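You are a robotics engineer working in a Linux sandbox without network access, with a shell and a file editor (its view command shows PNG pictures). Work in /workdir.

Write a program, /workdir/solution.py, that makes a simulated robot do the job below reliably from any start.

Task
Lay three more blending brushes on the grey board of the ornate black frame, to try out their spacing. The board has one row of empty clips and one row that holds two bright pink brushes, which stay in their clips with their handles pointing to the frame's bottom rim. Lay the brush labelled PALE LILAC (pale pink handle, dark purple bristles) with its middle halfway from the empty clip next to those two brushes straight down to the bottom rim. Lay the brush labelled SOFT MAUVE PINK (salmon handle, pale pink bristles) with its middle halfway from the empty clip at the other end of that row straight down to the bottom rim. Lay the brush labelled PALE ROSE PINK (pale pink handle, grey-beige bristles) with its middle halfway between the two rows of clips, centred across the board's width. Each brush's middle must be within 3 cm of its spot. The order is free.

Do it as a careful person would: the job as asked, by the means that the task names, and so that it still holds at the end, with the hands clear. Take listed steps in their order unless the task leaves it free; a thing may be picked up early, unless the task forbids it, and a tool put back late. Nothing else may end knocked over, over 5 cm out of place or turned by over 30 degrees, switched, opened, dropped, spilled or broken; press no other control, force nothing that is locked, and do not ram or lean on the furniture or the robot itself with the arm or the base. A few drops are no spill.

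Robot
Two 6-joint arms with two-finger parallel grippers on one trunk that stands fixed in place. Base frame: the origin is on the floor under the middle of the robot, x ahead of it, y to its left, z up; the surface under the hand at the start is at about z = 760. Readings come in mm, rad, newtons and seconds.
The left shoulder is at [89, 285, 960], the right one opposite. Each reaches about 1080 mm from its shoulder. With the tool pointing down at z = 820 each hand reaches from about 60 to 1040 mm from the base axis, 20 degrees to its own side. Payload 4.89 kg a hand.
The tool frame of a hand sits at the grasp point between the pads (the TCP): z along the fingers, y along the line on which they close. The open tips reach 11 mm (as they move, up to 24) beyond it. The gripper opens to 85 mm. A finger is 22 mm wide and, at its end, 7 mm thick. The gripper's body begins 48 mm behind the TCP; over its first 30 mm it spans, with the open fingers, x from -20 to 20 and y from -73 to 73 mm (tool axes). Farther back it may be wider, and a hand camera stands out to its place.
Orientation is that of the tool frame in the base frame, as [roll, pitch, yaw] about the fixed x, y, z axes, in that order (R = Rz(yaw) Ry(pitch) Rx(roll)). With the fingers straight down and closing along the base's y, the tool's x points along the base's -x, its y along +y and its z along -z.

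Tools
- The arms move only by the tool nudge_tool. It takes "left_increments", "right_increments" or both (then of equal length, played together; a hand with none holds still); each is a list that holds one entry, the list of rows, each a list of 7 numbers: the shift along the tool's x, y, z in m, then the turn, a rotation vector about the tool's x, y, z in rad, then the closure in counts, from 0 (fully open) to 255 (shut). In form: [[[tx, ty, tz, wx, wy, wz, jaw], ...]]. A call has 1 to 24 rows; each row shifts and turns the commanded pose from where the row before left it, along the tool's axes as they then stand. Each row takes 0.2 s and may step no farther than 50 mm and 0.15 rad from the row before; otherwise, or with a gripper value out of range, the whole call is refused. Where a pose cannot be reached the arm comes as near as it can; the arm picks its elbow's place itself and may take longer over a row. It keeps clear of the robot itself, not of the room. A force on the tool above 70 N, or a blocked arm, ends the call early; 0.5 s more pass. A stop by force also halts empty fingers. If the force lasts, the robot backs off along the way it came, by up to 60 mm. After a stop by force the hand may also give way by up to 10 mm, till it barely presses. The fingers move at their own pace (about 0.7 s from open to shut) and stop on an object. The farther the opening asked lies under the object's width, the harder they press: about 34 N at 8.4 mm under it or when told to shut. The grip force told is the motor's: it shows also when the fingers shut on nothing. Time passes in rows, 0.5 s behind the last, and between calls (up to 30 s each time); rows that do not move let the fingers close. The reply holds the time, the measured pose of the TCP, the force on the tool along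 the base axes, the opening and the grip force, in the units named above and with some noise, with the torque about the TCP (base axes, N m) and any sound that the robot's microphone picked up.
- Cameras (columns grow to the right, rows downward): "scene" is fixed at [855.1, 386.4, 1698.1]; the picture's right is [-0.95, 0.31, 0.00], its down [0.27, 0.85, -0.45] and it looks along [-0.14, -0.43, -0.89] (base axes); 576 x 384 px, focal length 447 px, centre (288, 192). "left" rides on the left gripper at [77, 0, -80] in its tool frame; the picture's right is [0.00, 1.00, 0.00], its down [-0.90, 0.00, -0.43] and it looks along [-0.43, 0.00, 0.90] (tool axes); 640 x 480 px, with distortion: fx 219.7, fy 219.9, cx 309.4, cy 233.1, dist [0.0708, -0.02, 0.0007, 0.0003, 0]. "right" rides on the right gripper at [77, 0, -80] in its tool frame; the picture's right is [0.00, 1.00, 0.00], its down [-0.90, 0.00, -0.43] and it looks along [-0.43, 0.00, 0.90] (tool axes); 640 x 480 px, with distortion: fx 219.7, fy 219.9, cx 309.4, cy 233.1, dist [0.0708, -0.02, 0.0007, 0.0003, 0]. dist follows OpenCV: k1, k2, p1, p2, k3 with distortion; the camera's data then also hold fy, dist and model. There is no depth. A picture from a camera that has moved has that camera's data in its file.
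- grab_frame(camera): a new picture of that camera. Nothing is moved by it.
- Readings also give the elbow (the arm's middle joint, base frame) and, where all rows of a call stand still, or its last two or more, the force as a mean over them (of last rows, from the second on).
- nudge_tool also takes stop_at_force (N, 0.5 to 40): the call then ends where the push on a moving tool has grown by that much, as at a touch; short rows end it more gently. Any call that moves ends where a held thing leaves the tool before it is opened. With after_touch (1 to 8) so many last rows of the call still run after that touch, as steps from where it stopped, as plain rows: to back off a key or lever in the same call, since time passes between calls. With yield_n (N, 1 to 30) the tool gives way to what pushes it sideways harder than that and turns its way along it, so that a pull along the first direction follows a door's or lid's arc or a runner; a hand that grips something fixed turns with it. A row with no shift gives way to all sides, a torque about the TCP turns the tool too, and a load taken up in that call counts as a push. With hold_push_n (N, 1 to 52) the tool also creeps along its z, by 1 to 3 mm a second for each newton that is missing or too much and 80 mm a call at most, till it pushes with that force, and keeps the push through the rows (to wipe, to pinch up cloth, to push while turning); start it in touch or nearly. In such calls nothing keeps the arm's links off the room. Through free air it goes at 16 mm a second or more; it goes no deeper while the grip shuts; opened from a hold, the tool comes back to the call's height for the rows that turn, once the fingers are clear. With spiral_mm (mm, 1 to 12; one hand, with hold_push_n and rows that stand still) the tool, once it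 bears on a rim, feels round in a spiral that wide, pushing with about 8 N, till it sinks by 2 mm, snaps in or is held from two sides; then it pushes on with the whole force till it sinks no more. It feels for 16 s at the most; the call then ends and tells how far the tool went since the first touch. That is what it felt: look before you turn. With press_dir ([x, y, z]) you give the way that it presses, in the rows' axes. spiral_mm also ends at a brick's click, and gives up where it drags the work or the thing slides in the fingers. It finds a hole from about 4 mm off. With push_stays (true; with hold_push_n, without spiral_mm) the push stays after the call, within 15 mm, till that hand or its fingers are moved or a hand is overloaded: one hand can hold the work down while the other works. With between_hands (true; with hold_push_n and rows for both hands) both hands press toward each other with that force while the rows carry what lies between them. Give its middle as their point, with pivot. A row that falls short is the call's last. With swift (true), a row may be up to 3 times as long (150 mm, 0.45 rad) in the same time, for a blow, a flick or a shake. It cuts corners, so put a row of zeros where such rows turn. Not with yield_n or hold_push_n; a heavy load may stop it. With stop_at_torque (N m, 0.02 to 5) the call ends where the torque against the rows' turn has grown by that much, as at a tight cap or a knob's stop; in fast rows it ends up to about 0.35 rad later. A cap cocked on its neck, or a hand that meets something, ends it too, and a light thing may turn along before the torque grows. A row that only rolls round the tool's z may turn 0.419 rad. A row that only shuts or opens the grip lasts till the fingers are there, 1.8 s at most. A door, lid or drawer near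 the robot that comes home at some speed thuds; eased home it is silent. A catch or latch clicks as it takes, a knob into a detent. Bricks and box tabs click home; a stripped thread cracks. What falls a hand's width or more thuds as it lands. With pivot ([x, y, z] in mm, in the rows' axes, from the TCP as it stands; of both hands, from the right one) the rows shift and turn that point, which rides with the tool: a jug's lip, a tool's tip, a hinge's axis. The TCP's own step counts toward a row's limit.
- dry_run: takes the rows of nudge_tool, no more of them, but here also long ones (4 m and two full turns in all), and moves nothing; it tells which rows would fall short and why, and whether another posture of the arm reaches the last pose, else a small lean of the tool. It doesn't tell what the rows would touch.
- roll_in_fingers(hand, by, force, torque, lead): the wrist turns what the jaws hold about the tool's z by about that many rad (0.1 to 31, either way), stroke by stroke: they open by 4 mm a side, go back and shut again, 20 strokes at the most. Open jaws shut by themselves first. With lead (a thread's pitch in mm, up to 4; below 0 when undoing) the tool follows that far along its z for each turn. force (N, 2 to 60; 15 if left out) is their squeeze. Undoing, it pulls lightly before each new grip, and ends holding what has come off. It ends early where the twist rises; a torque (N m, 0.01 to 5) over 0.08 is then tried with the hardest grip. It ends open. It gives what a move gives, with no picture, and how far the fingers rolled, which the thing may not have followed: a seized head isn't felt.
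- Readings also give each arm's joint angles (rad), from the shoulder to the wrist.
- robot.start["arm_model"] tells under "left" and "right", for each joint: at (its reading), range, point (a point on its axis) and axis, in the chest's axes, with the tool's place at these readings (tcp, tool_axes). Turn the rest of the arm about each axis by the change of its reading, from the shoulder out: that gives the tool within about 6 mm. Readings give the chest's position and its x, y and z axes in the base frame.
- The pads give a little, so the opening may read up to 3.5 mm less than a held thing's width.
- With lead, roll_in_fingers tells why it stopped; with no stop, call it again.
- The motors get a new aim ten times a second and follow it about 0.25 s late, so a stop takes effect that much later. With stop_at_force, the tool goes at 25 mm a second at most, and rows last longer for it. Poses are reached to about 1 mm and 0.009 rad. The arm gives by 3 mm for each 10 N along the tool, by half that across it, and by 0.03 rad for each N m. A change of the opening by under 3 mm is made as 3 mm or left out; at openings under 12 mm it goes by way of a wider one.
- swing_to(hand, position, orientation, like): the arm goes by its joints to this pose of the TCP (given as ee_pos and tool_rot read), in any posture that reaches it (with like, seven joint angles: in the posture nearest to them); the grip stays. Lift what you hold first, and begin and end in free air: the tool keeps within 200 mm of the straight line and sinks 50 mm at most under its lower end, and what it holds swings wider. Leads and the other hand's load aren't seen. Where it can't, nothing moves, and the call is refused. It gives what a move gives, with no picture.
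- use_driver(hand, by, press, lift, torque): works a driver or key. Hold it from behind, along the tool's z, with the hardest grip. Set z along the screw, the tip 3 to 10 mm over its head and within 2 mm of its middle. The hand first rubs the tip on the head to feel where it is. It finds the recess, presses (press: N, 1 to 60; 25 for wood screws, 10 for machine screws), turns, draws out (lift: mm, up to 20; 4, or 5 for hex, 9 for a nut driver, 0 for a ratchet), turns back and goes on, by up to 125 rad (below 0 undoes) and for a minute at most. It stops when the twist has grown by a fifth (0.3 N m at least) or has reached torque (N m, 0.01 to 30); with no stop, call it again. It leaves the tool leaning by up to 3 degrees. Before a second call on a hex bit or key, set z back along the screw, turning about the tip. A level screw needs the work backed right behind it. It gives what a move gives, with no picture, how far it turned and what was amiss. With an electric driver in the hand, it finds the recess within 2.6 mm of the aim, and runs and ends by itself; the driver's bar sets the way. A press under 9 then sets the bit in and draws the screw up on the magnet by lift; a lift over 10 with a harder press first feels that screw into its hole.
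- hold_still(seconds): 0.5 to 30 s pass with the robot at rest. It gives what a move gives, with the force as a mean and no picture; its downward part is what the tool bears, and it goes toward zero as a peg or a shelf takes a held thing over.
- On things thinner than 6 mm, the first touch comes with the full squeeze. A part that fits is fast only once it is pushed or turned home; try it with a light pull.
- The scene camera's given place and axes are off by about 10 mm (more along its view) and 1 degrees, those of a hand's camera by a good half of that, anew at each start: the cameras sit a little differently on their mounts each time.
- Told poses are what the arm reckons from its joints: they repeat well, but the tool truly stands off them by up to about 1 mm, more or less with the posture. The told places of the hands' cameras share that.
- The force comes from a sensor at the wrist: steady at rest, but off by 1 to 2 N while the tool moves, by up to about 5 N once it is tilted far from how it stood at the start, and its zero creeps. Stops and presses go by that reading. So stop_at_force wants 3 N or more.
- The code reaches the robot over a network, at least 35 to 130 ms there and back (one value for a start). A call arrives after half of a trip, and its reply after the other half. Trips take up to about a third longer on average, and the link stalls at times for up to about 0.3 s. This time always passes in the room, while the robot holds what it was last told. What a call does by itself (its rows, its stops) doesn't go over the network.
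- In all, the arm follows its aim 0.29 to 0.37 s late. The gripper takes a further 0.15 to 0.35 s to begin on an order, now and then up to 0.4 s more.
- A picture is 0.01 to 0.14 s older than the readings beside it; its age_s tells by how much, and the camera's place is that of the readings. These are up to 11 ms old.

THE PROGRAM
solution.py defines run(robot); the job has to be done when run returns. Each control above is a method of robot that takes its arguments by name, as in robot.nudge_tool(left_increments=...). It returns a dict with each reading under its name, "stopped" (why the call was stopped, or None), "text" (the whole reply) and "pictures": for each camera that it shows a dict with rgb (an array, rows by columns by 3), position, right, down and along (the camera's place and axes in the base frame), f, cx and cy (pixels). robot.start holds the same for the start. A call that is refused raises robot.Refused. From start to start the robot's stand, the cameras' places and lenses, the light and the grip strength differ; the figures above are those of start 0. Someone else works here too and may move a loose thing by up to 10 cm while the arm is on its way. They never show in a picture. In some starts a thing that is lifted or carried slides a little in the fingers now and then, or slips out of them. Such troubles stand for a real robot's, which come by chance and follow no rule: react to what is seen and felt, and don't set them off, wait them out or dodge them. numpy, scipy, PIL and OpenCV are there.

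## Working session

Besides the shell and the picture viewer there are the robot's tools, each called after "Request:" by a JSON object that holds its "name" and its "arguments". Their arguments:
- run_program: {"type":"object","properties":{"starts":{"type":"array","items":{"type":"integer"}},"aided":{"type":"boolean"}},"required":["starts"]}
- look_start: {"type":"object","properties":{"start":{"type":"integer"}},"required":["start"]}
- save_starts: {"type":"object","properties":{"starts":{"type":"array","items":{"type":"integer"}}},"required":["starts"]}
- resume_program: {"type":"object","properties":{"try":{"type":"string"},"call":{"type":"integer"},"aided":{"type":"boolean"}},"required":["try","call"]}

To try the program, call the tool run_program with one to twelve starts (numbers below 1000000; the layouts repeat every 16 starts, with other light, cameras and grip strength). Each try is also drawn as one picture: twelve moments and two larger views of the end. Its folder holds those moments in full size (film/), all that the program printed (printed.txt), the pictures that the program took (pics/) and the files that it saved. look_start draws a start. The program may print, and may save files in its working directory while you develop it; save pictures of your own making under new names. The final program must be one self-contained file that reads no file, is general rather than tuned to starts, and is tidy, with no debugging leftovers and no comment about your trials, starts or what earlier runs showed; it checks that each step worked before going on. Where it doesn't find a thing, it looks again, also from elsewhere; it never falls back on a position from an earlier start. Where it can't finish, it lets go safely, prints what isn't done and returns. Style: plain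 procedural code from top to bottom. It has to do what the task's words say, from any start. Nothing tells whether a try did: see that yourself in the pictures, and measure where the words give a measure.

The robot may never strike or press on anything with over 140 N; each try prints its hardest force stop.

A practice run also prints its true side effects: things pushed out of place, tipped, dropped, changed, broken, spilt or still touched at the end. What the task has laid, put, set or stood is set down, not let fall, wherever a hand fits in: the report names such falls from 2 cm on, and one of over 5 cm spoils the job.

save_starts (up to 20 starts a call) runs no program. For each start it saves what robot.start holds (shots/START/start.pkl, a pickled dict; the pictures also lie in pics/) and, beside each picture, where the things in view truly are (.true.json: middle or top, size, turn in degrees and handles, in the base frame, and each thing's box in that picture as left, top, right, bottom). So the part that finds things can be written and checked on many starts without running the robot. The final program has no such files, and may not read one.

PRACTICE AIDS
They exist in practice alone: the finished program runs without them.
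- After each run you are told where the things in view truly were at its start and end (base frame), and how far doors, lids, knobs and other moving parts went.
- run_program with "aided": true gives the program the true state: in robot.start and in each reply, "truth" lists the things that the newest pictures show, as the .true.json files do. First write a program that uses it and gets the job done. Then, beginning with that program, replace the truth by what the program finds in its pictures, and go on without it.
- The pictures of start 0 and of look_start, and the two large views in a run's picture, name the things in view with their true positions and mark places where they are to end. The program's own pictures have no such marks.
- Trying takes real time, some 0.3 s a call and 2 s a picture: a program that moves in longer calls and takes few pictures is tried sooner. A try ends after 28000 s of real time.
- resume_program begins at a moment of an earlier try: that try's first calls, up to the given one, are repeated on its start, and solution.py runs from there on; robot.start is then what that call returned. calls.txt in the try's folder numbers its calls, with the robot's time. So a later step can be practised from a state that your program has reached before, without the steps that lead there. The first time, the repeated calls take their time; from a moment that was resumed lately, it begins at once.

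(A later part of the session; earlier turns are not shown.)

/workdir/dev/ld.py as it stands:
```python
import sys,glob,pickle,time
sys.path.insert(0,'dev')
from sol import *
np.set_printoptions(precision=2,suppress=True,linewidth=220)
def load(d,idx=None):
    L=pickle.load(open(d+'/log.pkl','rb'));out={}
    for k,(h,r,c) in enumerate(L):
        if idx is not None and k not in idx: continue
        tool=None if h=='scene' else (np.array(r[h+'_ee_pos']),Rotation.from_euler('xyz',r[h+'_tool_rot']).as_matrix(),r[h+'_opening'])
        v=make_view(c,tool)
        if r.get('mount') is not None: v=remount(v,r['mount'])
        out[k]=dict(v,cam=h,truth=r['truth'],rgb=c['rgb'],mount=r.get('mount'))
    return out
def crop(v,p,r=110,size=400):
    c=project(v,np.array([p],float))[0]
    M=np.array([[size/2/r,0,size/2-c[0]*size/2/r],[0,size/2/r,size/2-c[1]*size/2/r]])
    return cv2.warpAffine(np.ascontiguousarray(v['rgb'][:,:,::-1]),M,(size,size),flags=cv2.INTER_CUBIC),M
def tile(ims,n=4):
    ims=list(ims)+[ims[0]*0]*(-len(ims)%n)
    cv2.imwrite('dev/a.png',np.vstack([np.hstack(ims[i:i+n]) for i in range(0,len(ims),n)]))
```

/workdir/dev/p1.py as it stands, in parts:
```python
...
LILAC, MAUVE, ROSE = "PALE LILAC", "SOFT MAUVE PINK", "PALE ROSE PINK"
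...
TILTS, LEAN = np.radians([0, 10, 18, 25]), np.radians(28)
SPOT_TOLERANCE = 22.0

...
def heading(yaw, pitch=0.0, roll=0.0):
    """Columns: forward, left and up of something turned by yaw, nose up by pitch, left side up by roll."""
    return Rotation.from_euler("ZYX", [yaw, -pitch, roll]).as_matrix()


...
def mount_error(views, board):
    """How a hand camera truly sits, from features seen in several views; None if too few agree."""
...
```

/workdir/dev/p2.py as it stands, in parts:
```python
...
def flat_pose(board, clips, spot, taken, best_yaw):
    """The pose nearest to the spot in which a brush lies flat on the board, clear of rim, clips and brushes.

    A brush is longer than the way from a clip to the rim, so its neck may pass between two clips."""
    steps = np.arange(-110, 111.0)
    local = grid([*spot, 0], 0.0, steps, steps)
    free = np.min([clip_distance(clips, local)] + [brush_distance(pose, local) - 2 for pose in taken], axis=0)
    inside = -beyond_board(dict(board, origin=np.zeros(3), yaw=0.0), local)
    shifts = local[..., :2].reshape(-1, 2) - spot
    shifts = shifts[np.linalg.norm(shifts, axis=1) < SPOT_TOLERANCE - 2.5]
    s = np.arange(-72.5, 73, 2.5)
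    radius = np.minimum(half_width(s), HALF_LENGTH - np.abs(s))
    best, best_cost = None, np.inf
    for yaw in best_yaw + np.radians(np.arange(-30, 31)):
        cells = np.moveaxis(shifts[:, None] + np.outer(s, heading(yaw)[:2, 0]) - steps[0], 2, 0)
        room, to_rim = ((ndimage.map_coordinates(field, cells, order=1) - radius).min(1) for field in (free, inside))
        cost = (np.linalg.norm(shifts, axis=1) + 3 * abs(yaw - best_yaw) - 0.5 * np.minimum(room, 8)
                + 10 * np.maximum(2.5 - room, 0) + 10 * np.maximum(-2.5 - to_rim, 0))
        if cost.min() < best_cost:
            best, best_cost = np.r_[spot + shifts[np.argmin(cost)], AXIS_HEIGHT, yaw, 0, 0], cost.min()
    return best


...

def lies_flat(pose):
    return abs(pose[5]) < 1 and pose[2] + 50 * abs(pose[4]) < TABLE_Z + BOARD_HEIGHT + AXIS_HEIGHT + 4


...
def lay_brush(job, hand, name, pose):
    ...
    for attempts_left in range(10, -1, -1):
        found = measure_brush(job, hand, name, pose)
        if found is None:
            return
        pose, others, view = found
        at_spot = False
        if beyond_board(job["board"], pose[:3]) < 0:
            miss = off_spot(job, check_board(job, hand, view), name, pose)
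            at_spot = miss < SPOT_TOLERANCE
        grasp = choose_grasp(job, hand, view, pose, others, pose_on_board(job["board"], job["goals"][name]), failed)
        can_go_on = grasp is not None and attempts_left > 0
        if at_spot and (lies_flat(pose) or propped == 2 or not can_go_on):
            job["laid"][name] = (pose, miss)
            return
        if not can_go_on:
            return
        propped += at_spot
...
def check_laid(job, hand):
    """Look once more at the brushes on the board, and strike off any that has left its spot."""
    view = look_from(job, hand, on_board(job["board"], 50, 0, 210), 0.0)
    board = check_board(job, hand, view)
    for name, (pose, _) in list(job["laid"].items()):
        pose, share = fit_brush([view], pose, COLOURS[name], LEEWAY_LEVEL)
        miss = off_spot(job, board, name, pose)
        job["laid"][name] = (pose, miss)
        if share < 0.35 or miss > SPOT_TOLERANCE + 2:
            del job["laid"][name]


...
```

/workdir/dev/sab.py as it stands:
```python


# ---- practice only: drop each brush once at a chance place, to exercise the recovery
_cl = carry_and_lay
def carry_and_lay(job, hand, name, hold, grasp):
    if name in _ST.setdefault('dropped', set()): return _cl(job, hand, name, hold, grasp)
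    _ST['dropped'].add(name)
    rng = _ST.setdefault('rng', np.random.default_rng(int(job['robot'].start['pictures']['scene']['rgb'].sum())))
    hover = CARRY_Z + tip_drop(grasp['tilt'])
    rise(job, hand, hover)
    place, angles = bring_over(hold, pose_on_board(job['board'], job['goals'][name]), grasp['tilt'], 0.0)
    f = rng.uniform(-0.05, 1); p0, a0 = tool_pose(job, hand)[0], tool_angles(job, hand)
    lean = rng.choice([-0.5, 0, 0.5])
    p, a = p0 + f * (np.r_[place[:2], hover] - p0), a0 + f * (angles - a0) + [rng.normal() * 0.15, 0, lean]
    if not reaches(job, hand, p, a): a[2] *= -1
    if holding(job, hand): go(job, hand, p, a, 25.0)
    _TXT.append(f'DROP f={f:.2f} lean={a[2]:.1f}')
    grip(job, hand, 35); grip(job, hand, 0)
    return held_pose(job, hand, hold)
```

```bash
cd /workdir && cat > dev/sh.py <<'E'
import sys,re
# condensed trace: one line per decision, with the truth of the brush in question
for d in sys.argv[1:]:
    print('==',d); pic=''; truth=['']*3; n=0; fits=[]; touch=[]
    for l in open(d+'/txt.txt'):
        l=l.rstrip()
        if ' PIC ' in l: w=l.split(); pic=w[1]; truth=w[-3:]; n+=1; o=w[6]; continue
        if l.startswith('   fit'): fits.append(l.split()[-1][:-1]); continue
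        if l.startswith('   touch'): touch.append(l.split()[3][:-1]); continue
        if re.search('park|locate_board|read_board|look_for|lies_flat.*True|mount_error.*\[',l): continue
        if 'find_pink' in l:
            z=re.findall(r'\[[-\d.]+ [-\d.]+ ([\d.]+)',l)
            if z!=['774.5']*2: print('  pink',z)
            continue
        k=0 if 'ROSE PINK' in l else 1 if 'AUVE PINK' in l else 2 if 'LILAC' in l else None
        l=re.sub(r'(ROSE PINK|AUVE PINK|ALE LILAC)',lambda m:{'R':'ro','A':'ma' if 'U' in m[0] else 'li'}[m[0][0]],l).replace('left ','').replace('right ','')
        if 'choose_grasp' in l: print('     grasp',re.sub(r'[a-z_]+:','',l.split('->')[1])); continue
        if 'off_spot' in l: print('     '+l.split(' ',1)[1],*fits); fits=[]; continue
        print(l[:110],*(['| T',truth[k],'pic',pic,'n',n,o if 'carry' in l else '',*fits,*touch] if k is not None else []))
        if k is not None: n=0; fits=[]; touch=[]
E
python3 dev/sh.py runs/007_start{14,18,20}
cat > dev/q.py <<'E'
from ld import *
np.set_printoptions(precision=1)
for d in sorted(glob.glob(sys.argv[1])):
  j=pickle.load(open(d+'/job.pkl','rb')); c=j['layout']['clips']
  print(d[-4:],c[:4].ravel(),*[np.r_[j['goals'][n][:2],np.degrees(j['goals'][n][3])] for n in (LILAC,MAUVE,ROSE)],j['layout']['spots'][ROSE][0].round(1))
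E
cp dev/q.py dev/gl.py; python3 dev/gl.py 'runs/007*'
```

```text
== runs/007_start14
  pink ['775.2', '775.3']
40.9 measure_brush(ro) -> [815.9 176.1 765.2 -0.20 -0.00 0.00] | T 816,176,772/-11/0 pic 10 n 11 
     grasp  {0 22.6 0.44 0.44 -0.00}
50.7 pick_up(ro) -> [0.40 0.00 24.3] | T 816,176,772/-11/0 pic 12 n 2  0.99 1.00 786.4
STOP stopped in row 7 (hand): the held thing the tool; the commanded pose is now the measured one
55.3 carry_and_lay(ro) -> [884.5 36.1 805.4 -0.45 -0.00 0.00] | T 816,176,772/-11/0 pic 12 n 0 o=23.1
65.6 measure_brush(ro) -> [856.9 68.5 780.5 -1.29 -0.12 0.00] | T 857,69,788/-74/6 pic 16 n 4 
     grasp  {-8 25.7 0.19 0.31 -0.00}
75.0 pick_up(ro) -> [-7.5 0.00 26.7] | T 857,68,788/-74/6 pic 18 n 2  1.00 1.00 803.9
82.5 carry_and_lay(ro) -> [929.6 -59.8 773.5 -0.62 -0.01 -0.00] | T 930,-58,814/-35/0 pic 19 n 1 o=15.3 0.88 796.5
88.5 measure_brush(ro) -> [929.1 -59.0 774.2 -0.61 -0.01 0.00] | T 929,-58,781/-35/0 pic 21 n 2 
     off_spot(ro) -> 0.92
     grasp  {0 22.6 0.43 0.44 -0.00}
95.6 measure_brush(ma) -> [828.1 219.3 765.6 0.13 -0.01 0.00] | T 828,219,772/8/0 pic 23 n 2 
     grasp  {0 22.6 -0.01 0.00 -0.00}
105.9 pick_up(ma) -> [-0.14 0.00 19.5] | T 828,219,772/8/0 pic 25 n 2  0.99 1.00 784.3
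113.3 carry_and_lay(ma) -> [819.8 31.2 777.9 -0.33 0.00 0.01] | T 819,31,812/-19/1 pic 26 n 1 o=12.2 1.00 797.3
120.1 measure_brush(ma) -> [819.0 30.7 773.7 -0.35 -0.01 0.00] | T 819,30,781/-20/0 pic 28 n 2 
     off_spot(ma) -> 19.1
     grasp  {0 22.6 -0.01 0.00 -0.00}
  pink ['776.0', '776.2']
157.2 measure_brush(li) -> [775.0 -278.6 762.1 0.15 -0.06 0.00] | T 775,-279,772/9/0 pic 39 n 11 
     grasp  {6 20.2 -0.06 0.00 -0.00}
167.7 pick_up(li) -> [6.7 -0.00 24.6] | T 775,-279,772/9/0 pic 41 n 2  0.96 0.96 785.1
175.6 carry_and_lay(li) -> [820.9 -80.1 771.4 0.33 0.00 0.00] | T 819,-81,812/18/3 pic 42 n 1 o=10.5 1.00 796.0
181.9 measure_brush(li) -> [820.8 -80.7 772.0 0.32 -0.03 0.00] | T 821,-81,781/18/0 pic 44 n 2 
     off_spot(li) -> 20.1
     grasp  {0 22.6 -0.03 0.00 -0.00}
     off_spot(ro) -> 2.62 0.97
     off_spot(ma) -> 18.3 1.00
     off_spot(li) -> 20.0 0.92
== runs/007_start18
  pink ['776.9', '777.1']
37.4 measure_brush(ro) -> [815.2 175.8 764.4 -0.20 0.01 0.00] | T 816,176,772/-11/0 pic 10 n 11 
     grasp  {0 22.6 0.44 0.44 -0.00}
47.8 pick_up(ro) -> [0.55 -0.00 25.2] | T 816,176,772/-11/0 pic 12 n 2  0.95 1.00 786.5
56.6 carry_and_lay(ro) -> [928.3 -59.3 773.6 -0.63 -0.00 0.00] | T 927,-57,814/-36/1 pic 13 n 1 o=11.6 0.58 796.7
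63.0 measure_brush(ro) -> [925.1 -57.1 772.2 -0.64 -0.02 0.00] | T 925,-56,781/-36/0 pic 15 n 2 
     off_spot(ro) -> 5.0
     grasp  {0 22.6 0.42 0.44 -0.00}
69.5 measure_brush(ma) -> [827.1 218.9 764.6 0.13 -0.01 0.00] | T 828,219,772/8/0 pic 17 n 2 
     grasp  {0 22.6 -0.01 0.00 -0.00}
79.9 pick_up(ma) -> [0.19 -0.00 20.6] | T 828,219,772/8/0 pic 19 n 2  0.99 0.97 784.4
87.7 carry_and_lay(ma) -> [817.8 28.5 773.7 -0.30 0.01 -0.00] | T 817,28,813/-17/1 pic 20 n 1 o=12.1 0.98 794.4
94.1 measure_brush(ma) -> [816.8 28.9 772.7 -0.29 -0.00 0.00] | T 818,28,781/-16/0 pic 22 n 2 
     off_spot(ma) -> 17.6
     grasp  {0 22.6 -0.00 0.00 -0.00}
  pink ['773.9', '774.3']
130.6 measure_brush(li) -> [775.0 -278.9 763.7 0.15 -0.05 0.00] | T 775,-279,772/9/0 pic 33 n 11 
     grasp  {6 20.2 -0.05 0.00 -0.00}
141.8 pick_up(li) -> [6.0 -0.00 22.3] | T 775,-279,772/9/0 pic 35 n 2  0.94 0.94 784.7
STOP stopped in row 3 (hand): the held thing the tool; the commanded pose is now the measured one
144.5 carry_and_lay(li) -> [774.8 -278.1 804.2 0.16 -0.05 0.00] | T 775,-279,772/9/0 pic 35 n 0 o=20.1
150.6 measure_brush(li) -> [770.5 -279.3 763.2 0.15 -0.05 0.00] | T 770,-279,772/9/0 pic 37 n 2 
     grasp  {6 20.2 -0.05 0.00 -0.00}
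163.6 pick_up(li) -> [6.2 0.00 22.5] | T 770,-279,772/9/0 pic 39 n 2  0.96 0.94 784.6
171.5 carry_and_lay(li) -> [819.2 -78.6 772.7 0.29 0.01 0.01] | T 819,-79,813/17/3 pic 40 n 1 o=10.4 0.78 795.2
177.8 measure_brush(li) -> [818.8 -79.3 773.7 0.29 -0.03 0.00] | T 819,-79,781/17/0 pic 42 n 2 
     off_spot(li) -> 19.1
     grasp  {0 22.6 -0.03 0.00 -0.00}
     off_spot(ro) -> 4.6 0.96
     off_spot(ma) -> 17.2 0.96
     off_spot(li) -> 19.3 0.84
== runs/007_start20
  pink ['773.7', '773.5']
36.4 measure_brush(ro) -> [866.4 224.3 767.0 -0.20 -0.01 0.00] | T 866,226,772/-11/0 pic 10 n 11 
     grasp  {0 22.6 0.43 0.44 -0.00}
46.3 pick_up(ro) -> [-0.73 0.00 22.6] | T 866,226,772/-11/0 pic 12 n 2  0.99 1.00 786.2
54.5 carry_and_lay(ro) -> [982.4 -11.0 776.4 -0.57 0.00 0.00] | T 981,-10,812/-32/0 pic 13 n 1 o=12.9 0.87 796.5
60.4 measure_brush(ro) -> [983.2 -12.3 774.8 -0.57 -0.00 0.00] | T 982,-10,781/-33/0 pic 15 n 2 
     off_spot(ro) -> 1.95
     grasp  {-8 25.7 0.43 0.44 -0.00}
66.9 measure_brush(ma) -> [878.5 267.7 767.8 0.13 -0.02 0.00] | T 878,269,772/8/0 pic 17 n 2 
     grasp  {0 22.6 -0.02 0.00 -0.00}
77.2 pick_up(ma) -> [-0.37 0.00 17.3] | T 878,269,772/8/0 pic 19 n 2  0.99 1.00 783.9
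84.5 carry_and_lay(ma) -> [868.0 91.2 777.5 0.24 -0.01 0.01] | T 866,91,812/14/1 pic 20 n 1 o=12.5 1.00 794.8
90.3 measure_brush(ma) -> [867.4 91.0 774.9 0.23 -0.03 0.00] | T 867,91,781/13/7 pic 22 n 2 
     off_spot(ma) -> 19.4
     grasp  {-48 25.8 -0.03 0.00 -0.00}
  pink ['774.9', '775.1']
125.6 measure_brush(li) -> [825.6 -229.1 764.9 0.15 -0.02 0.00] | T 825,-229,772/9/0 pic 33 n 11 
     grasp  {6 20.2 -0.02 0.00 -0.00}
135.8 pick_up(li) -> [6.2 0.00 20.8] | T 825,-229,772/9/0 pic 35 n 2  0.99 0.97 784.6
143.6 carry_and_lay(li) -> [870.5 -30.7 774.1 0.29 -0.00 0.01] | T 869,-31,812/17/1 pic 36 n 1 o=9.9 0.92 794.9
149.6 measure_brush(li) -> [870.2 -31.4 771.8 0.28 -0.04 0.00] | T 870,-31,781/17/0 pic 38 n 2 
     off_spot(li) -> 18.7
     grasp  {0 22.6 0.14 0.17 -0.00}
     off_spot(ro) -> 0.69 0.82
     off_spot(ma) -> 18.2 0.77
     off_spot(li) -> 18.2 0.82
rt14 [108.  -25.2 108.   12.8 108.   54.3 106.   93.8] [ 73.  -21.2  19. ] [ 72.   89.8 -19. ] [182.5   0.  -35.8] 182.5
rt18 [107.5 -26.2 106.   13.3 107.5  53.8 106.   93.3] [ 71.8 -19.2  17. ] [ 71.   87.3 -17. ] [182.2   0.  -35.9] 182.2
rt20 [109.  -26.2 107.5  11.8 106.5  51.8 107.5  91.8] [ 72.5 -20.2  17. ] [ 69.8 102.8  14. ] [183.9   0.  -33.1] 183.9/workdir/dev/sh.py:10: SyntaxWarning: invalid escape sequence '\['
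  if re.search('park|locate_board|read_board|look_for|lies_flat.*True|mount_error.*\[',l): continue
```

```bash
cd /workdir && sed -i "s/re.search('park/re.search(r'park/" dev/sh.py && python3 - <<'E'
s=open('dev/p1.py').read()
def rep(a,b):
    global s
    assert s.count(a)==1,a
    s=s.replace(a,b)
rep('''    return Rotation.from_euler("ZYX", [yaw, -pitch, roll]).as_matrix()
''','''    (cy, cp, cr), (sy, sp, sr) = np.cos([yaw, pitch, roll]), np.sin([yaw, pitch, roll])
    unrolled = np.array([[cy * cp, -sy, -cy * sp], [sy * cp, cy, -sy * sp], [sp, 0, cp]])
    return unrolled @ [[1, 0, 0], [0, cr, -sr], [0, sr, cr]]
''')
rep("SPOT_TOLERANCE = 22.0","PLAN_RADIUS = 19.5")
open('dev/p1.py','w').write(s)
s=open('dev/p2.py').read()
rep("< SPOT_TOLERANCE - 2.5]","< PLAN_RADIUS]")
rep('''        room, to_rim = ((ndimage.map_coordinates(field, cells, order=1) - radius).min(1) for field in (free, inside))
        cost = (np.linalg.norm(shifts, axis=1) + 3 * abs(yaw - best_yaw) - 0.5 * np.minimum(room, 8)
                + 10 * np.maximum(2.5 - room, 0) + 10 * np.maximum(-2.5 - to_rim, 0))
''','''        to_things, to_rim = (ndimage.map_coordinates(field, cells, order=1) - radius for field in (free, inside))
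        room = to_things.min(1)
        cost = (np.linalg.norm(shifts, axis=1) + 3 * abs(yaw - best_yaw) - 0.5 * np.minimum(room, 8)
                + 10 * np.maximum(2.5 - room, 0) + 10 * np.maximum(rim_margin - to_rim, 0).max(1))
''')
rep('''    best, best_cost = None, np.inf
''','''    rim_margin = np.where(s < -65, -2.5, 2.5)
    best, best_cost = None, np.inf
''')
rep('''def lies_flat(pose):''','''def allowed_miss(job, name):
    return max(np.linalg.norm(job["goals"][name][:2] - job["layout"]["spots"][name]) + 3.5, 12)


def lies_flat(pose):''')
rep("at_spot = miss < SPOT_TOLERANCE","at_spot = miss < allowed_miss(job, name)")
rep("miss > SPOT_TOLERANCE + 2","miss > allowed_miss(job, name) + 2")
open('dev/p2.py','w').write(s)
E
cat dev/p1.py dev/p2.py > dev/sol.py; cat dev/p1.py dev/p2.py dev/dbg.py dev/sab.py > solution.py
cat > dev/q.py <<'E'
from ld import *
np.set_printoptions(precision=1)
for d in sorted(glob.glob('runs/00[567]*')):
  j=pickle.load(open(d+'/job.pkl','rb')); L=j['layout']; t=time.time()
  print(d[-4:],*[np.r_[p[:2],np.degrees(p[3])] for p in (flat_pose(j['board'],L['clips'],L['spots'][n],list(L['pink']),0.) for n in (LILAC,MAUVE))],round(time.time()-t,1))
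E
python3 dev/q.py
```

```text
art9 [ 72.2 -20.2  16. ] [ 72.5  89.8 -20. ] 0.6
rt13 [ 72.  -19.5  17. ] [ 72.2  89.5 -21. ] 0.6
rt14 [ 74.2 -22.9  19. ] [ 72.2  88.1 -19. ] 0.6
rt15 [ 72.5 -18.9  16. ] [ 72.5  89.1 -21. ] 0.6
rt16 [ 73.2 -21.4  17. ] [ 72.2  88.1 -18. ] 0.6
rt17 [ 72.8 -18.7  15. ] [ 73.   87.3 -20. ] 0.6
rt18 [ 72.5 -19.9  17. ] [ 71.5  88.6 -19. ] 0.6
rt19 [ 72.2 -19.9  17. ] [ 71.5  88.6 -19. ] 0.6
rt20 [ 73.2 -22.3  17. ] [ 72.2  86.7 -19. ] 0.6
rt14 [ 73.  -21.2  19. ] [ 72.   89.8 -19. ] 0.5
rt18 [ 71.8 -20.2  18. ] [ 72.   89.3 -19. ] 0.6
rt20 [ 72.5 -20.2  17. ] [ 71.8  85.8 -18. ] 0.6
```

Request:
{"name": "run_program", "arguments": {"starts": [13,15,16,19,20], "aided": true}}

```text
start 13: the program ran to its end; ended at 403 s after 266 calls; force stops 0; side effects: none; picture: runs/008_start13/film.png
truly, at the start (base frame, mm): blending brush middle [825.0, -229.0, 772.0], turned 9.0 degrees; fourth lower clip space top [846.0, -32.0, 769.0], turned -90.0 degrees; blending brush middle [866.0, 226.0, 772.0], turned -11.0 degrees; board middle top [995.0, -10.0, 769.0], turned -90.0 degrees; blending brush middle [878.0, 269.0, 772.0], turned 8.0 degrees; lower board space top [845.0, 30.0, 769.0], turned -90.0 degrees; blending brush middle [828.0, -294.0, 772.0], turned -1.0 degrees; blending brush middle [837.0, -260.0, 772.0], turned -5.0 degrees; blending brush middle [826.0, -323.0, 772.0], turned 1.0 degrees; blending brush middle [829.0, -353.0, 772.0], turned 5.0 degrees; blending brush middle [822.0, -379.0, 772.0], turned 4.0 degrees; label strip middle [692.0, -487.0, 760.0], its own corners [[695.0, -451.0, 761.0], [680.0, -522.0, 761.0], [689.0, -524.0, 761.0], [704.0, -452.0, 761.0]], 100% lying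 open; label strip middle [724.0, -502.0, 761.0], its own corners [[715.0, -468.0, 762.0], [724.0, -537.0, 762.0], [733.0, -536.0, 762.0], [724.0, -467.0, 762.0]], 100% lying open; label strip middle [752.0, -491.0, 761.0], its own corners [[753.0, -456.0, 762.0], [742.0, -525.0, 763.0], [751.0, -526.0, 763.0], [762.0, -457.0, 762.0]], 100% lying open; blending brush middle [844.0, -403.0, 772.0], turned 7.0 degrees; blending brush middle [872.0, -105.0, 781.0], turned -1.0 degrees
truly, at the end (base frame, mm): blending brush middle [840.0, -111.0, 784.0], turned 24.0 degrees; fourth lower clip space top [846.0, -32.0, 769.0], turned -90.0 degrees; blending brush middle [979.0, -11.0, 781.0], turned -36.0 degrees; board middle top [995.0, -10.0, 769.0], turned -90.0 degrees; blending brush middle [871.0, 80.0, 781.0], turned -17.0 degrees; lower board space top [845.0, 30.0, 769.0], turned -90.0 degrees; label strip middle [692.0, -487.0, 760.0], its own corners [[695.0, -451.0, 761.0], [680.0, -522.0, 761.0], [689.0, -524.0, 761.0], [704.0, -452.0, 761.0]], 100% lying open; label strip middle [724.0, -502.0, 761.0], its own corners [[715.0, -468.0, 762.0], [724.0, -537.0, 762.0], [733.0, -536.0, 762.0], [724.0, -467.0, 762.0]], 100% lying open; label strip middle [752.0, -491.0, 761.0], its own corners [[753.0, -456.0, 762.0], [742.0, -525.0, 763.0], [751.0, -526.0, 763.0], [762.0, -457.0, 762.0]], 100% lying open; label strip middle [780.0, -513.0, 760.0], its own corners [[766.0, -478.0, 761.0], [785.0, -551.0, 761.0], [793.0, -548.0, 761.0], [775.0, -476.0, 761.0]], 100% lying open; blank card middle [800.0, 465.0, 760.0], turned -86.0 degrees; label strip middle [812.0, -506.0, 761.0], its own corners [[791.0, -475.0, 761.0], [825.0, -542.0, 761.0], [833.0, -538.0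, 761.0], [799.0, -471.0, 761.0]], 100% lying open; blending brush middle [822.0, -379.0, 772.0], turned 4.0 degrees; loose clip tongue middle [730.0, -648.0, 771.0], turned to -0.0 degrees (shut 0.0, open 28.0); blending brush middle [829.0, -353.0, 772.0], turned 5.0 degrees; blending brush middle [826.0, -323.0, 772.0], turned 1.0 degrees
truly, parts that move: loose clip tongue turns from 0 (shut) to 28 (open) degrees: -0 at the start, -0 to -0 on the way, -0 at the end; loose clip tongue turns from 0 (shut) to 28 (open) degrees: -0 at the start, -0 to -0 on the way, -0 at the end; first lower clip tongue turns from 0 (shut) to 28 (open) degrees: -0 at the start, -0 to -0 on the way, -0 at the end; second lower clip tongue turns from 0 (shut) to 28 (open) degrees: -0 at the start, -0 to -0 on the way, -0 at the end; loose clip tongue turns from 0 (shut) to 28 (open) degrees: -0 at the start, -0 to -0 on the way, -0 at the end; third lower clip tongue turns from 0 (shut) to 28 (open) degrees: -0 at the start, -0 to -0 on the way, -0 at the end; first upper clip tongue turns from 0 (shut) to 28 (open) degrees: -0 at the start, -0 to -0 on the way, -0 at the end; second upper clip tongue turns from 0 (shut) to 28 (open) degrees: -0 at the start, -0 to -0 on the way, -0 at the end
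PALE ROSE PINK slipped out of the fingers; looking for it.
PALE ROSE PINK slipped out of the fingers; looking for it.
SOFT MAUVE PINK slipped out of the fingers; looking for it.
PALE LILAC slipped out of the fingers; looking for it.
PALE ROSE PINK lies on the board, 2 mm from its spot.
SOFT MAUVE PINK lies on the board, 20 mm from its spot.
NOT DONE: PALE LILAC was not seen to lie at its spot.
cpu 111 pics 100

start 15: the program ran to its end; ended at 317 s after 214 calls; force stops 0; side effects: none; picture: runs/008_start15/film.png
truly, at the start (base frame, mm): blending brush middle [775.0, -279.0, 772.0], turned 9.0 degrees; fourth lower clip space top [796.0, -82.0, 769.0], turned -90.0 degrees; blending brush middle [816.0, 176.0, 772.0], turned -11.0 degrees; board middle top [945.0, -60.0, 769.0], turned -90.0 degrees; blending brush middle [828.0, 219.0, 772.0], turned 8.0 degrees; lower board space top [795.0, -20.0, 769.0], turned -90.0 degrees; blending brush middle [778.0, -344.0, 772.0], turned -1.0 degrees; blending brush middle [776.0, -373.0, 772.0], turned 1.0 degrees; blending brush middle [787.0, -310.0, 772.0], turned -5.0 degrees; blending brush middle [779.0, -403.0, 772.0], turned 5.0 degrees; blending brush middle [772.0, -429.0, 772.0], turned 4.0 degrees; blending brush middle [794.0, -453.0, 772.0], turned 7.0 degrees; label strip middle [642.0, -537.0, 760.0], its own corners [[645.0, -501.0, 761.0], [630.0, -572.0, 761.0], [639.0, -574.0, 761.0], [654.0, -502.0, 761.0]], 100% lying open; label strip middle [702.0, -541.0, 761.0], its own corners [[703.0, -506.0, 762.0], [692.0, -575.0, 763.0], [701.0, -576.0, 763.0], [712.0, -507.0, 762.0]], 100% lying open; label strip middle [674.0, -552.0, 761.0], its own corners [[665.0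, -518.0, 762.0], [674.0, -587.0, 762.0], [683.0, -586.0, 762.0], [674.0, -517.0, 762.0]], 100% lying open; blending brush middle [822.0, -155.0, 781.0], turned -1.0 degrees
truly, at the end (base frame, mm): blending brush middle [820.0, -79.0, 781.0], turned 17.0 degrees; fourth lower clip space top [796.0, -82.0, 769.0], turned -90.0 degrees; blending brush middle [931.0, -59.0, 781.0], turned -36.0 degrees; board middle top [945.0, -60.0, 769.0], turned -90.0 degrees; blending brush middle [821.0, 33.0, 775.0], turned -20.0 degrees; lower board space top [795.0, -20.0, 769.0], turned -90.0 degrees; label strip middle [642.0, -537.0, 760.0], its own corners [[645.0, -501.0, 761.0], [630.0, -572.0, 761.0], [639.0, -574.0, 761.0], [654.0, -502.0, 761.0]], 100% lying open; label strip middle [674.0, -552.0, 761.0], its own corners [[665.0, -518.0, 762.0], [674.0, -587.0, 762.0], [683.0, -586.0, 762.0], [674.0, -517.0, 762.0]], 100% lying open; blank card middle [750.0, 415.0, 760.0], turned -86.0 degrees; label strip middle [702.0, -541.0, 761.0], its own corners [[703.0, -506.0, 762.0], [692.0, -575.0, 763.0], [701.0, -576.0, 763.0], [712.0, -507.0, 762.0]], 100% lying open; blending brush middle [772.0, -429.0, 772.0], turned 4.0 degrees; label strip middle [730.0, -563.0, 760.0], its own corners [[716.0, -528.0, 761.0], [735.0, -601.0, 761.0], [743.0, -598.0, 761.0], [725.0, -526.0, 761.0]], 100% lying open; blending brush middle [779.0, -403.0, 772.0], turned 5.0 degrees; blending brush middle [776.0, -373.0, 772.0], turned 1.0 degrees; blending brush middle [778.0, -344.0, 772.0], turned -1.0 degrees; blank card middle [740.0, 565.0, 760.0], turned -97.0 degrees
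truly, parts that move: first lower clip tongue turns from 0 (shut) to 28 (open) degrees: -0 at the start, -0 to -0 on the way, -0 at the end; second lower clip tongue turns from 0 (shut) to 28 (open) degrees: -0 at the start, -0 to -0 on the way, -0 at the end; loose clip tongue turns from 0 (shut) to 28 (open) degrees: -0 at the start, -0 to -0 on the way, -0 at the end; first upper clip tongue turns from 0 (shut) to 28 (open) degrees: -0 at the start, -0 to -0 on the way, -0 at the end; third lower clip tongue turns from 0 (shut) to 28 (open) degrees: -0 at the start, -0 to -0 on the way, -0 at the end; second upper clip tongue turns from 0 (shut) to 28 (open) degrees: -0 at the start, -0 to -0 on the way, -0 at the end; fourth lower clip tongue turns from 0 (shut) to 28 (open) degrees: -0 at the start, -0 to -0 on the way, -0 at the end; third upper clip tongue turns from 0 (shut) to 28 (open) degrees: -0 at the start, -0 to -0 on the way, -0 at the end
PALE ROSE PINK slipped out of the fingers; looking for it.
SOFT MAUVE PINK slipped out of the fingers; looking for it.
PALE LILAC slipped out of the fingers; looking for it.
PALE ROSE PINK lies on the board, 2 mm from its spot.
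SOFT MAUVE PINK lies on the board, 22 mm from its spot, but not flat.
PALE LILAC lies on the board, 19 mm from its spot.
cpu 54 pics 71

start 16: the program ran to its end; ended at 663 s after 407 calls; force stops 0; side effects: none; picture: runs/008_start16/film.png
truly, at the start (base frame, mm): blending brush middle [775.0, -229.0, 772.0], turned 9.0 degrees; fourth lower clip space top [796.0, -32.0, 769.0], turned -90.0 degrees; blending brush middle [816.0, 226.0, 772.0], turned -11.0 degrees; board middle top [945.0, -10.0, 769.0], turned -90.0 degrees; blending brush middle [828.0, 269.0, 772.0], turned 8.0 degrees; lower board space top [795.0, 30.0, 769.0], turned -90.0 degrees; blending brush middle [787.0, -260.0, 772.0], turned -5.0 degrees; blending brush middle [822.0, -105.0, 781.0], turned -1.0 degrees; blending brush middle [778.0, -294.0, 772.0], turned -1.0 degrees; sixth lower clip tongue middle [854.0, -108.0, 776.0], turned to -0.0 degrees (shut 0.0, open 28.0); blending brush middle [776.0, -323.0, 772.0], turned 1.0 degrees; blending brush middle [829.0, -70.0, 781.0], turned 2.0 degrees; fifth lower clip tongue middle [857.0, -71.0, 776.0], turned to -0.0 degrees (shut 0.0, open 28.0); blending brush middle [779.0, -353.0, 772.0], turned 5.0 degrees; fourth lower clip tongue middle [856.0, -34.0, 776.0], turned to -0.0 degrees (shut 0.0, open 28.0); blending brush middle [772.0, -379.0, 772.0], turned 4.0 degrees
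truly, at the end (base frame, mm): blending brush middle [803.0, -80.0, 787.0], turned 4.0 degrees; fourth lower clip space top [804.0, -17.0, 769.0], turned -90.0 degrees; blending brush middle [874.0, 169.0, 785.0], turned 0.0 degrees; board middle top [952.0, 6.0, 769.0], turned -90.0 degrees; blending brush middle [825.0, 95.0, 781.0], turned -19.0 degrees; lower board space top [802.0, 45.0, 769.0], turned -90.0 degrees; label strip middle [642.0, -487.0, 760.0], its own corners [[645.0, -451.0, 761.0], [630.0, -522.0, 761.0], [639.0, -524.0, 761.0], [654.0, -452.0, 761.0]], 100% lying open; label strip middle [674.0, -502.0, 761.0], its own corners [[665.0, -468.0, 762.0], [674.0, -537.0, 762.0], [683.0, -536.0, 762.0], [674.0, -467.0, 762.0]], 100% lying open; label strip middle [702.0, -491.0, 761.0], its own corners [[703.0, -456.0, 762.0], [692.0, -525.0, 763.0], [701.0, -526.0, 763.0], [712.0, -457.0, 762.0]], 100% lying open; blank card middle [750.0, 465.0, 760.0], turned -86.0 degrees; label strip middle [730.0, -513.0, 760.0], its own corners [[716.0, -478.0, 761.0], [735.0, -551.0, 761.0], [743.0, -548.0, 761.0], [725.0, -476.0, 761.0]], 100% lying open; label strip middle [762.0, -506.0, 761.0], its own corners [[741.0, -475.0, 761.0], [775.0, -542.0, 761.0], [783.0, -537.0, 761.0], [749.0, -471.0, 761.0]], 100% lying open; blending brush middle [772.0, -379.0, 772.0], turned 4.0 degrees; blending brush middle [779.0, -353.0, 772.0], turned 5.0 degrees; blending brush middle [776.0, -323.0, 772.0], turned 1.0 degrees; loose clip tongue middle [707.0, -617.0, 771.0], turned to -0.0 degrees (shut 0.0, open 28.0)
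truly, parts that move: sixth lower clip tongue turns from 0 (shut) to 28 (open) degrees: -0 at the start, -0 to -0 on the way, -0 at the end; fifth lower clip tongue turns from 0 (shut) to 28 (open) degrees: -0 at the start, -0 to -0 on the way, -0 at the end; fourth lower clip tongue turns from 0 (shut) to 28 (open) degrees: -0 at the start, -0 to -0 on the way, -0 at the end; loose clip tongue turns from 0 (shut) to 28 (open) degrees: -0 at the start, -0 to -0 on the way, -0 at the end; first lower clip tongue turns from 0 (shut) to 28 (open) degrees: -0 at the start, -0 to -0 on the way, -0 at the end; second lower clip tongue turns from 0 (shut) to 28 (open) degrees: -0 at the start, -0 to -0 on the way, -0 at the end; first upper clip tongue turns from 0 (shut) to 28 (open) degrees: -0 at the start, -0 to -0 on the way, -0 at the end; third lower clip tongue turns from 0 (shut) to 28 (open) degrees: -0 at the start, -0 to -0 on the way, -0 at the end
PALE ROSE PINK slipped out of the fingers; looking for it.
PALE ROSE PINK slipped out of the fingers; looking for it.
SOFT MAUVE PINK slipped out of the fingers; looking for it.
PALE LILAC slipped out of the fingers; looking for it.
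PALE LILAC slipped out of the fingers; looking for it.
NOT DONE: PALE ROSE PINK was not seen to lie at its spot.
SOFT MAUVE PINK lies on the board, 17 mm from its spot.
NOT DONE: PALE LILAC was not seen to lie at its spot.
cpu 250 pics 175

start 19: the program ran to its end; ended at 316 s after 219 calls; force stops 0; side effects: none; picture: runs/008_start19/film.png
truly, at the start (base frame, mm): blending brush middle [775.0, -229.0, 772.0], turned 9.0 degrees; fourth lower clip space top [796.0, -32.0, 769.0], turned -90.0 degrees; blending brush middle [816.0, 226.0, 772.0], turned -11.0 degrees; board middle top [945.0, -10.0, 769.0], turned -90.0 degrees; blending brush middle [828.0, 269.0, 772.0], turned 8.0 degrees; lower board space top [795.0, 30.0, 769.0], turned -90.0 degrees; blending brush middle [824.0, 305.0, 772.0], turned -1.0 degrees; blending brush middle [778.0, -294.0, 772.0], turned -1.0 degrees; blending brush middle [821.0, 342.0, 772.0], turned -1.0 degrees; blending brush middle [776.0, -323.0, 772.0], turned 1.0 degrees; blending brush middle [787.0, -260.0, 772.0], turned -5.0 degrees; label strip middle [642.0, -487.0, 760.0], its own corners [[645.0, -451.0, 761.0], [630.0, -522.0, 761.0], [639.0, -524.0, 761.0], [654.0, -452.0, 761.0]], 100% lying open; blending brush middle [779.0, -353.0, 772.0], turned 5.0 degrees; blending brush middle [772.0, -379.0, 772.0], turned 4.0 degrees; blank card middle [750.0, 465.0, 760.0], turned -86.0 degrees; first lower clip tongue middle [854.0, 84.0, 776.0], turned to -0.0 degrees (shut 0.0, open 28.0)
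truly, at the end (base frame, mm): blending brush middle [824.0, -28.0, 782.0], turned 15.0 degrees; fourth lower clip space top [796.0, -32.0, 769.0], turned -90.0 degrees; blending brush middle [932.0, -9.0, 781.0], turned -34.0 degrees; board middle top [945.0, -10.0, 769.0], turned -90.0 degrees; blending brush middle [820.0, 80.0, 781.0], turned -21.0 degrees; lower board space top [795.0, 30.0, 769.0], turned -90.0 degrees; label strip middle [642.0, -487.0, 760.0], its own corners [[645.0, -451.0, 761.0], [630.0, -522.0, 761.0], [639.0, -524.0, 761.0], [654.0, -452.0, 761.0]], 100% lying open; label strip middle [674.0, -502.0, 761.0], its own corners [[665.0, -468.0, 762.0], [674.0, -537.0, 762.0], [683.0, -536.0, 762.0], [674.0, -467.0, 762.0]], 100% lying open; label strip middle [702.0, -491.0, 761.0], its own corners [[703.0, -456.0, 762.0], [692.0, -525.0, 763.0], [701.0, -526.0, 763.0], [712.0, -457.0, 762.0]], 100% lying open; blank card middle [750.0, 465.0, 760.0], turned -86.0 degrees; label strip middle [730.0, -513.0, 760.0], its own corners [[716.0, -478.0, 761.0], [735.0, -551.0, 761.0], [743.0, -548.0, 761.0], [725.0, -476.0, 761.0]], 100% lying open; label strip middle [762.0, -506.0, 761.0], its own corners [[741.0, -475.0, 761.0], [775.0, -542.0, 761.0], [783.0, -537.0, 761.0], [749.0, -471.0, 761.0]], 100% lying open; blending brush middle [772.0, -379.0, 772.0], turned 4.0 degrees; blending brush middle [779.0, -353.0, 772.0], turned 5.0 degrees; blending brush middle [776.0, -323.0, 772.0], turned 1.0 degrees; loose clip tongue middle [707.0, -617.0, 771.0], turned to -0.0 degrees (shut 0.0, open 28.0)
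truly, parts that move: first lower clip tongue turns from 0 (shut) to 28 (open) degrees: -0 at the start, -0 to -0 on the way, -0 at the end; second lower clip tongue turns from 0 (shut) to 28 (open) degrees: -0 at the start, -0 to -0 on the way, -0 at the end; third lower clip tongue turns from 0 (shut) to 28 (open) degrees: -0 at the start, -0 to -0 on the way, -0 at the end; first upper clip tongue turns from 0 (shut) to 28 (open) degrees: -0 at the start, -0 to -0 on the way, -0 at the end; fourth lower clip tongue turns from 0 (shut) to 28 (open) degrees: -0 at the start, -0 to -0 on the way, -0 at the end; second upper clip tongue turns from 0 (shut) to 28 (open) degrees: -0 at the start, -0 to -0 on the way, -0 at the end; third upper clip tongue turns from 0 (shut) to 28 (open) degrees: -0 at the start, -0 to -0 on the way, -0 at the end; fifth lower clip tongue turns from 0 (shut) to 28 (open) degrees: -0 at the start, -0 to -0 on the way, -0 at the end
PALE ROSE PINK slipped out of the fingers; looking for it.
SOFT MAUVE PINK slipped out of the fingers; looking for it.
PALE LILAC slipped out of the fingers; looking for it.
PALE ROSE PINK lies on the board, 1 mm from its spot.
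SOFT MAUVE PINK lies on the board, 19 mm from its spot.
PALE LILAC lies on the board, 11 mm from its spot, but not flat.
cpu 84 pics 85

start 20: the program ran to its end; ended at 331 s after 235 calls; force stops 0; side effects: none; picture: runs/008_start20/film.png
truly, at the start (base frame, mm): blending brush middle [825.0, -229.0, 772.0], turned 9.0 degrees; fourth lower clip space top [846.0, -32.0, 769.0], turned -90.0 degrees; blending brush middle [866.0, 226.0, 772.0], turned -11.0 degrees; board middle top [995.0, -10.0, 769.0], turned -90.0 degrees; blending brush middle [878.0, 269.0, 772.0], turned 8.0 degrees; lower board space top [845.0, 30.0, 769.0], turned -90.0 degrees; blank card middle [800.0, 465.0, 760.0], turned -86.0 degrees; blending brush middle [874.0, 305.0, 772.0], turned -1.0 degrees; blending brush middle [871.0, 342.0, 772.0], turned -1.0 degrees; blending brush middle [828.0, -294.0, 772.0], turned -1.0 degrees; blending brush middle [837.0, -260.0, 772.0], turned -5.0 degrees; blending brush middle [826.0, -323.0, 772.0], turned 1.0 degrees; first lower clip tongue middle [904.0, 84.0, 776.0], turned to -0.0 degrees (shut 0.0, open 28.0); blending brush middle [829.0, -353.0, 772.0], turned 5.0 degrees; label strip middle [692.0, -487.0, 760.0], its own corners [[695.0, -451.0, 761.0], [680.0, -522.0, 761.0], [689.0, -524.0, 761.0], [704.0, -452.0, 761.0]], 100% lying open; blending brush middle [822.0, -379.0, 772.0], turned 4.0 degrees
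truly, at the end (base frame, mm): blending brush middle [870.0, -31.0, 781.0], turned 17.0 degrees; fourth lower clip space top [846.0, -32.0, 769.0], turned -90.0 degrees; blending brush middle [985.0, -7.0, 775.0], turned -30.0 degrees; board middle top [995.0, -10.0, 769.0], turned -90.0 degrees; blending brush middle [872.0, 83.0, 775.0], turned -19.0 degrees; lower board space top [845.0, 30.0, 769.0], turned -90.0 degrees; label strip middle [692.0, -487.0, 760.0], its own corners [[695.0, -451.0, 761.0], [680.0, -522.0, 761.0], [689.0, -524.0, 761.0], [704.0, -452.0, 761.0]], 100% lying open; label strip middle [724.0, -502.0, 761.0], its own corners [[715.0, -468.0, 762.0], [724.0, -537.0, 762.0], [733.0, -536.0, 762.0], [724.0, -467.0, 762.0]], 100% lying open; label strip middle [752.0, -491.0, 761.0], its own corners [[753.0, -456.0, 762.0], [742.0, -525.0, 763.0], [751.0, -526.0, 763.0], [762.0, -457.0, 762.0]], 100% lying open; label strip middle [780.0, -513.0, 760.0], its own corners [[766.0, -478.0, 761.0], [785.0, -551.0, 761.0], [793.0, -548.0, 761.0], [775.0, -476.0, 761.0]], 100% lying open; blank card middle [800.0, 465.0, 760.0], turned -86.0 degrees; label strip middle [812.0, -506.0, 761.0], its own corners [[791.0, -475.0, 761.0], [825.0, -542.0, 761.0], [833.0, -538.0, 761.0], [799.0, -471.0, 761.0]], 100% lying open; blending brush middle [822.0, -379.0, 772.0], turned 4.0 degrees; adhesive clip middle [757.0, -618.0, 765.0], turned -78.0 degrees; loose clip tongue middle [730.0, -648.0, 771.0], turned to -0.0 degrees (shut 0.0, open 28.0); blending brush middle [829.0, -353.0, 772.0], turned 5.0 degrees
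truly, parts that move: first lower clip tongue turns from 0 (shut) to 28 (open) degrees: -0 at the start, -0 to -0 on the way, -0 at the end; loose clip tongue turns from 0 (shut) to 28 (open) degrees: -0 at the start, -0 to -0 on the way, -0 at the end; second lower clip tongue turns from 0 (shut) to 28 (open) degrees: -0 at the start, -0 to -0 on the way, -0 at the end; third lower clip tongue turns from 0 (shut) to 28 (open) degrees: -0 at the start, -0 to -0 on the way, -0 at the end; first upper clip tongue turns from 0 (shut) to 28 (open) degrees: -0 at the start, -0 to -0 on the way, -0 at the end; second upper clip tongue turns from 0 (shut) to 28 (open) degrees: -0 at the start, -0 to -0 on the way, -0 at the end; fourth lower clip tongue turns from 0 (shut) to 28 (open) degrees: -0 at the start, -0 to -0 on the way, -0 at the end; sixth lower clip tongue turns from 0 (shut) to 28 (open) degrees: -0 at the start, -0 to -0 on the way, -0 at the end
PALE ROSE PINK slipped out of the fingers; looking for it.
SOFT MAUVE PINK slipped out of the fingers; looking for it.
PALE LILAC slipped out of the fingers; looking for it.
PALE ROSE PINK lies on the board, 7 mm from its spot, but not flat.
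SOFT MAUVE PINK lies on the board, 21 mm from its spot, but not flat.
PALE LILAC lies on the board, 18 mm from its spot.
cpu 52 pics 76
```

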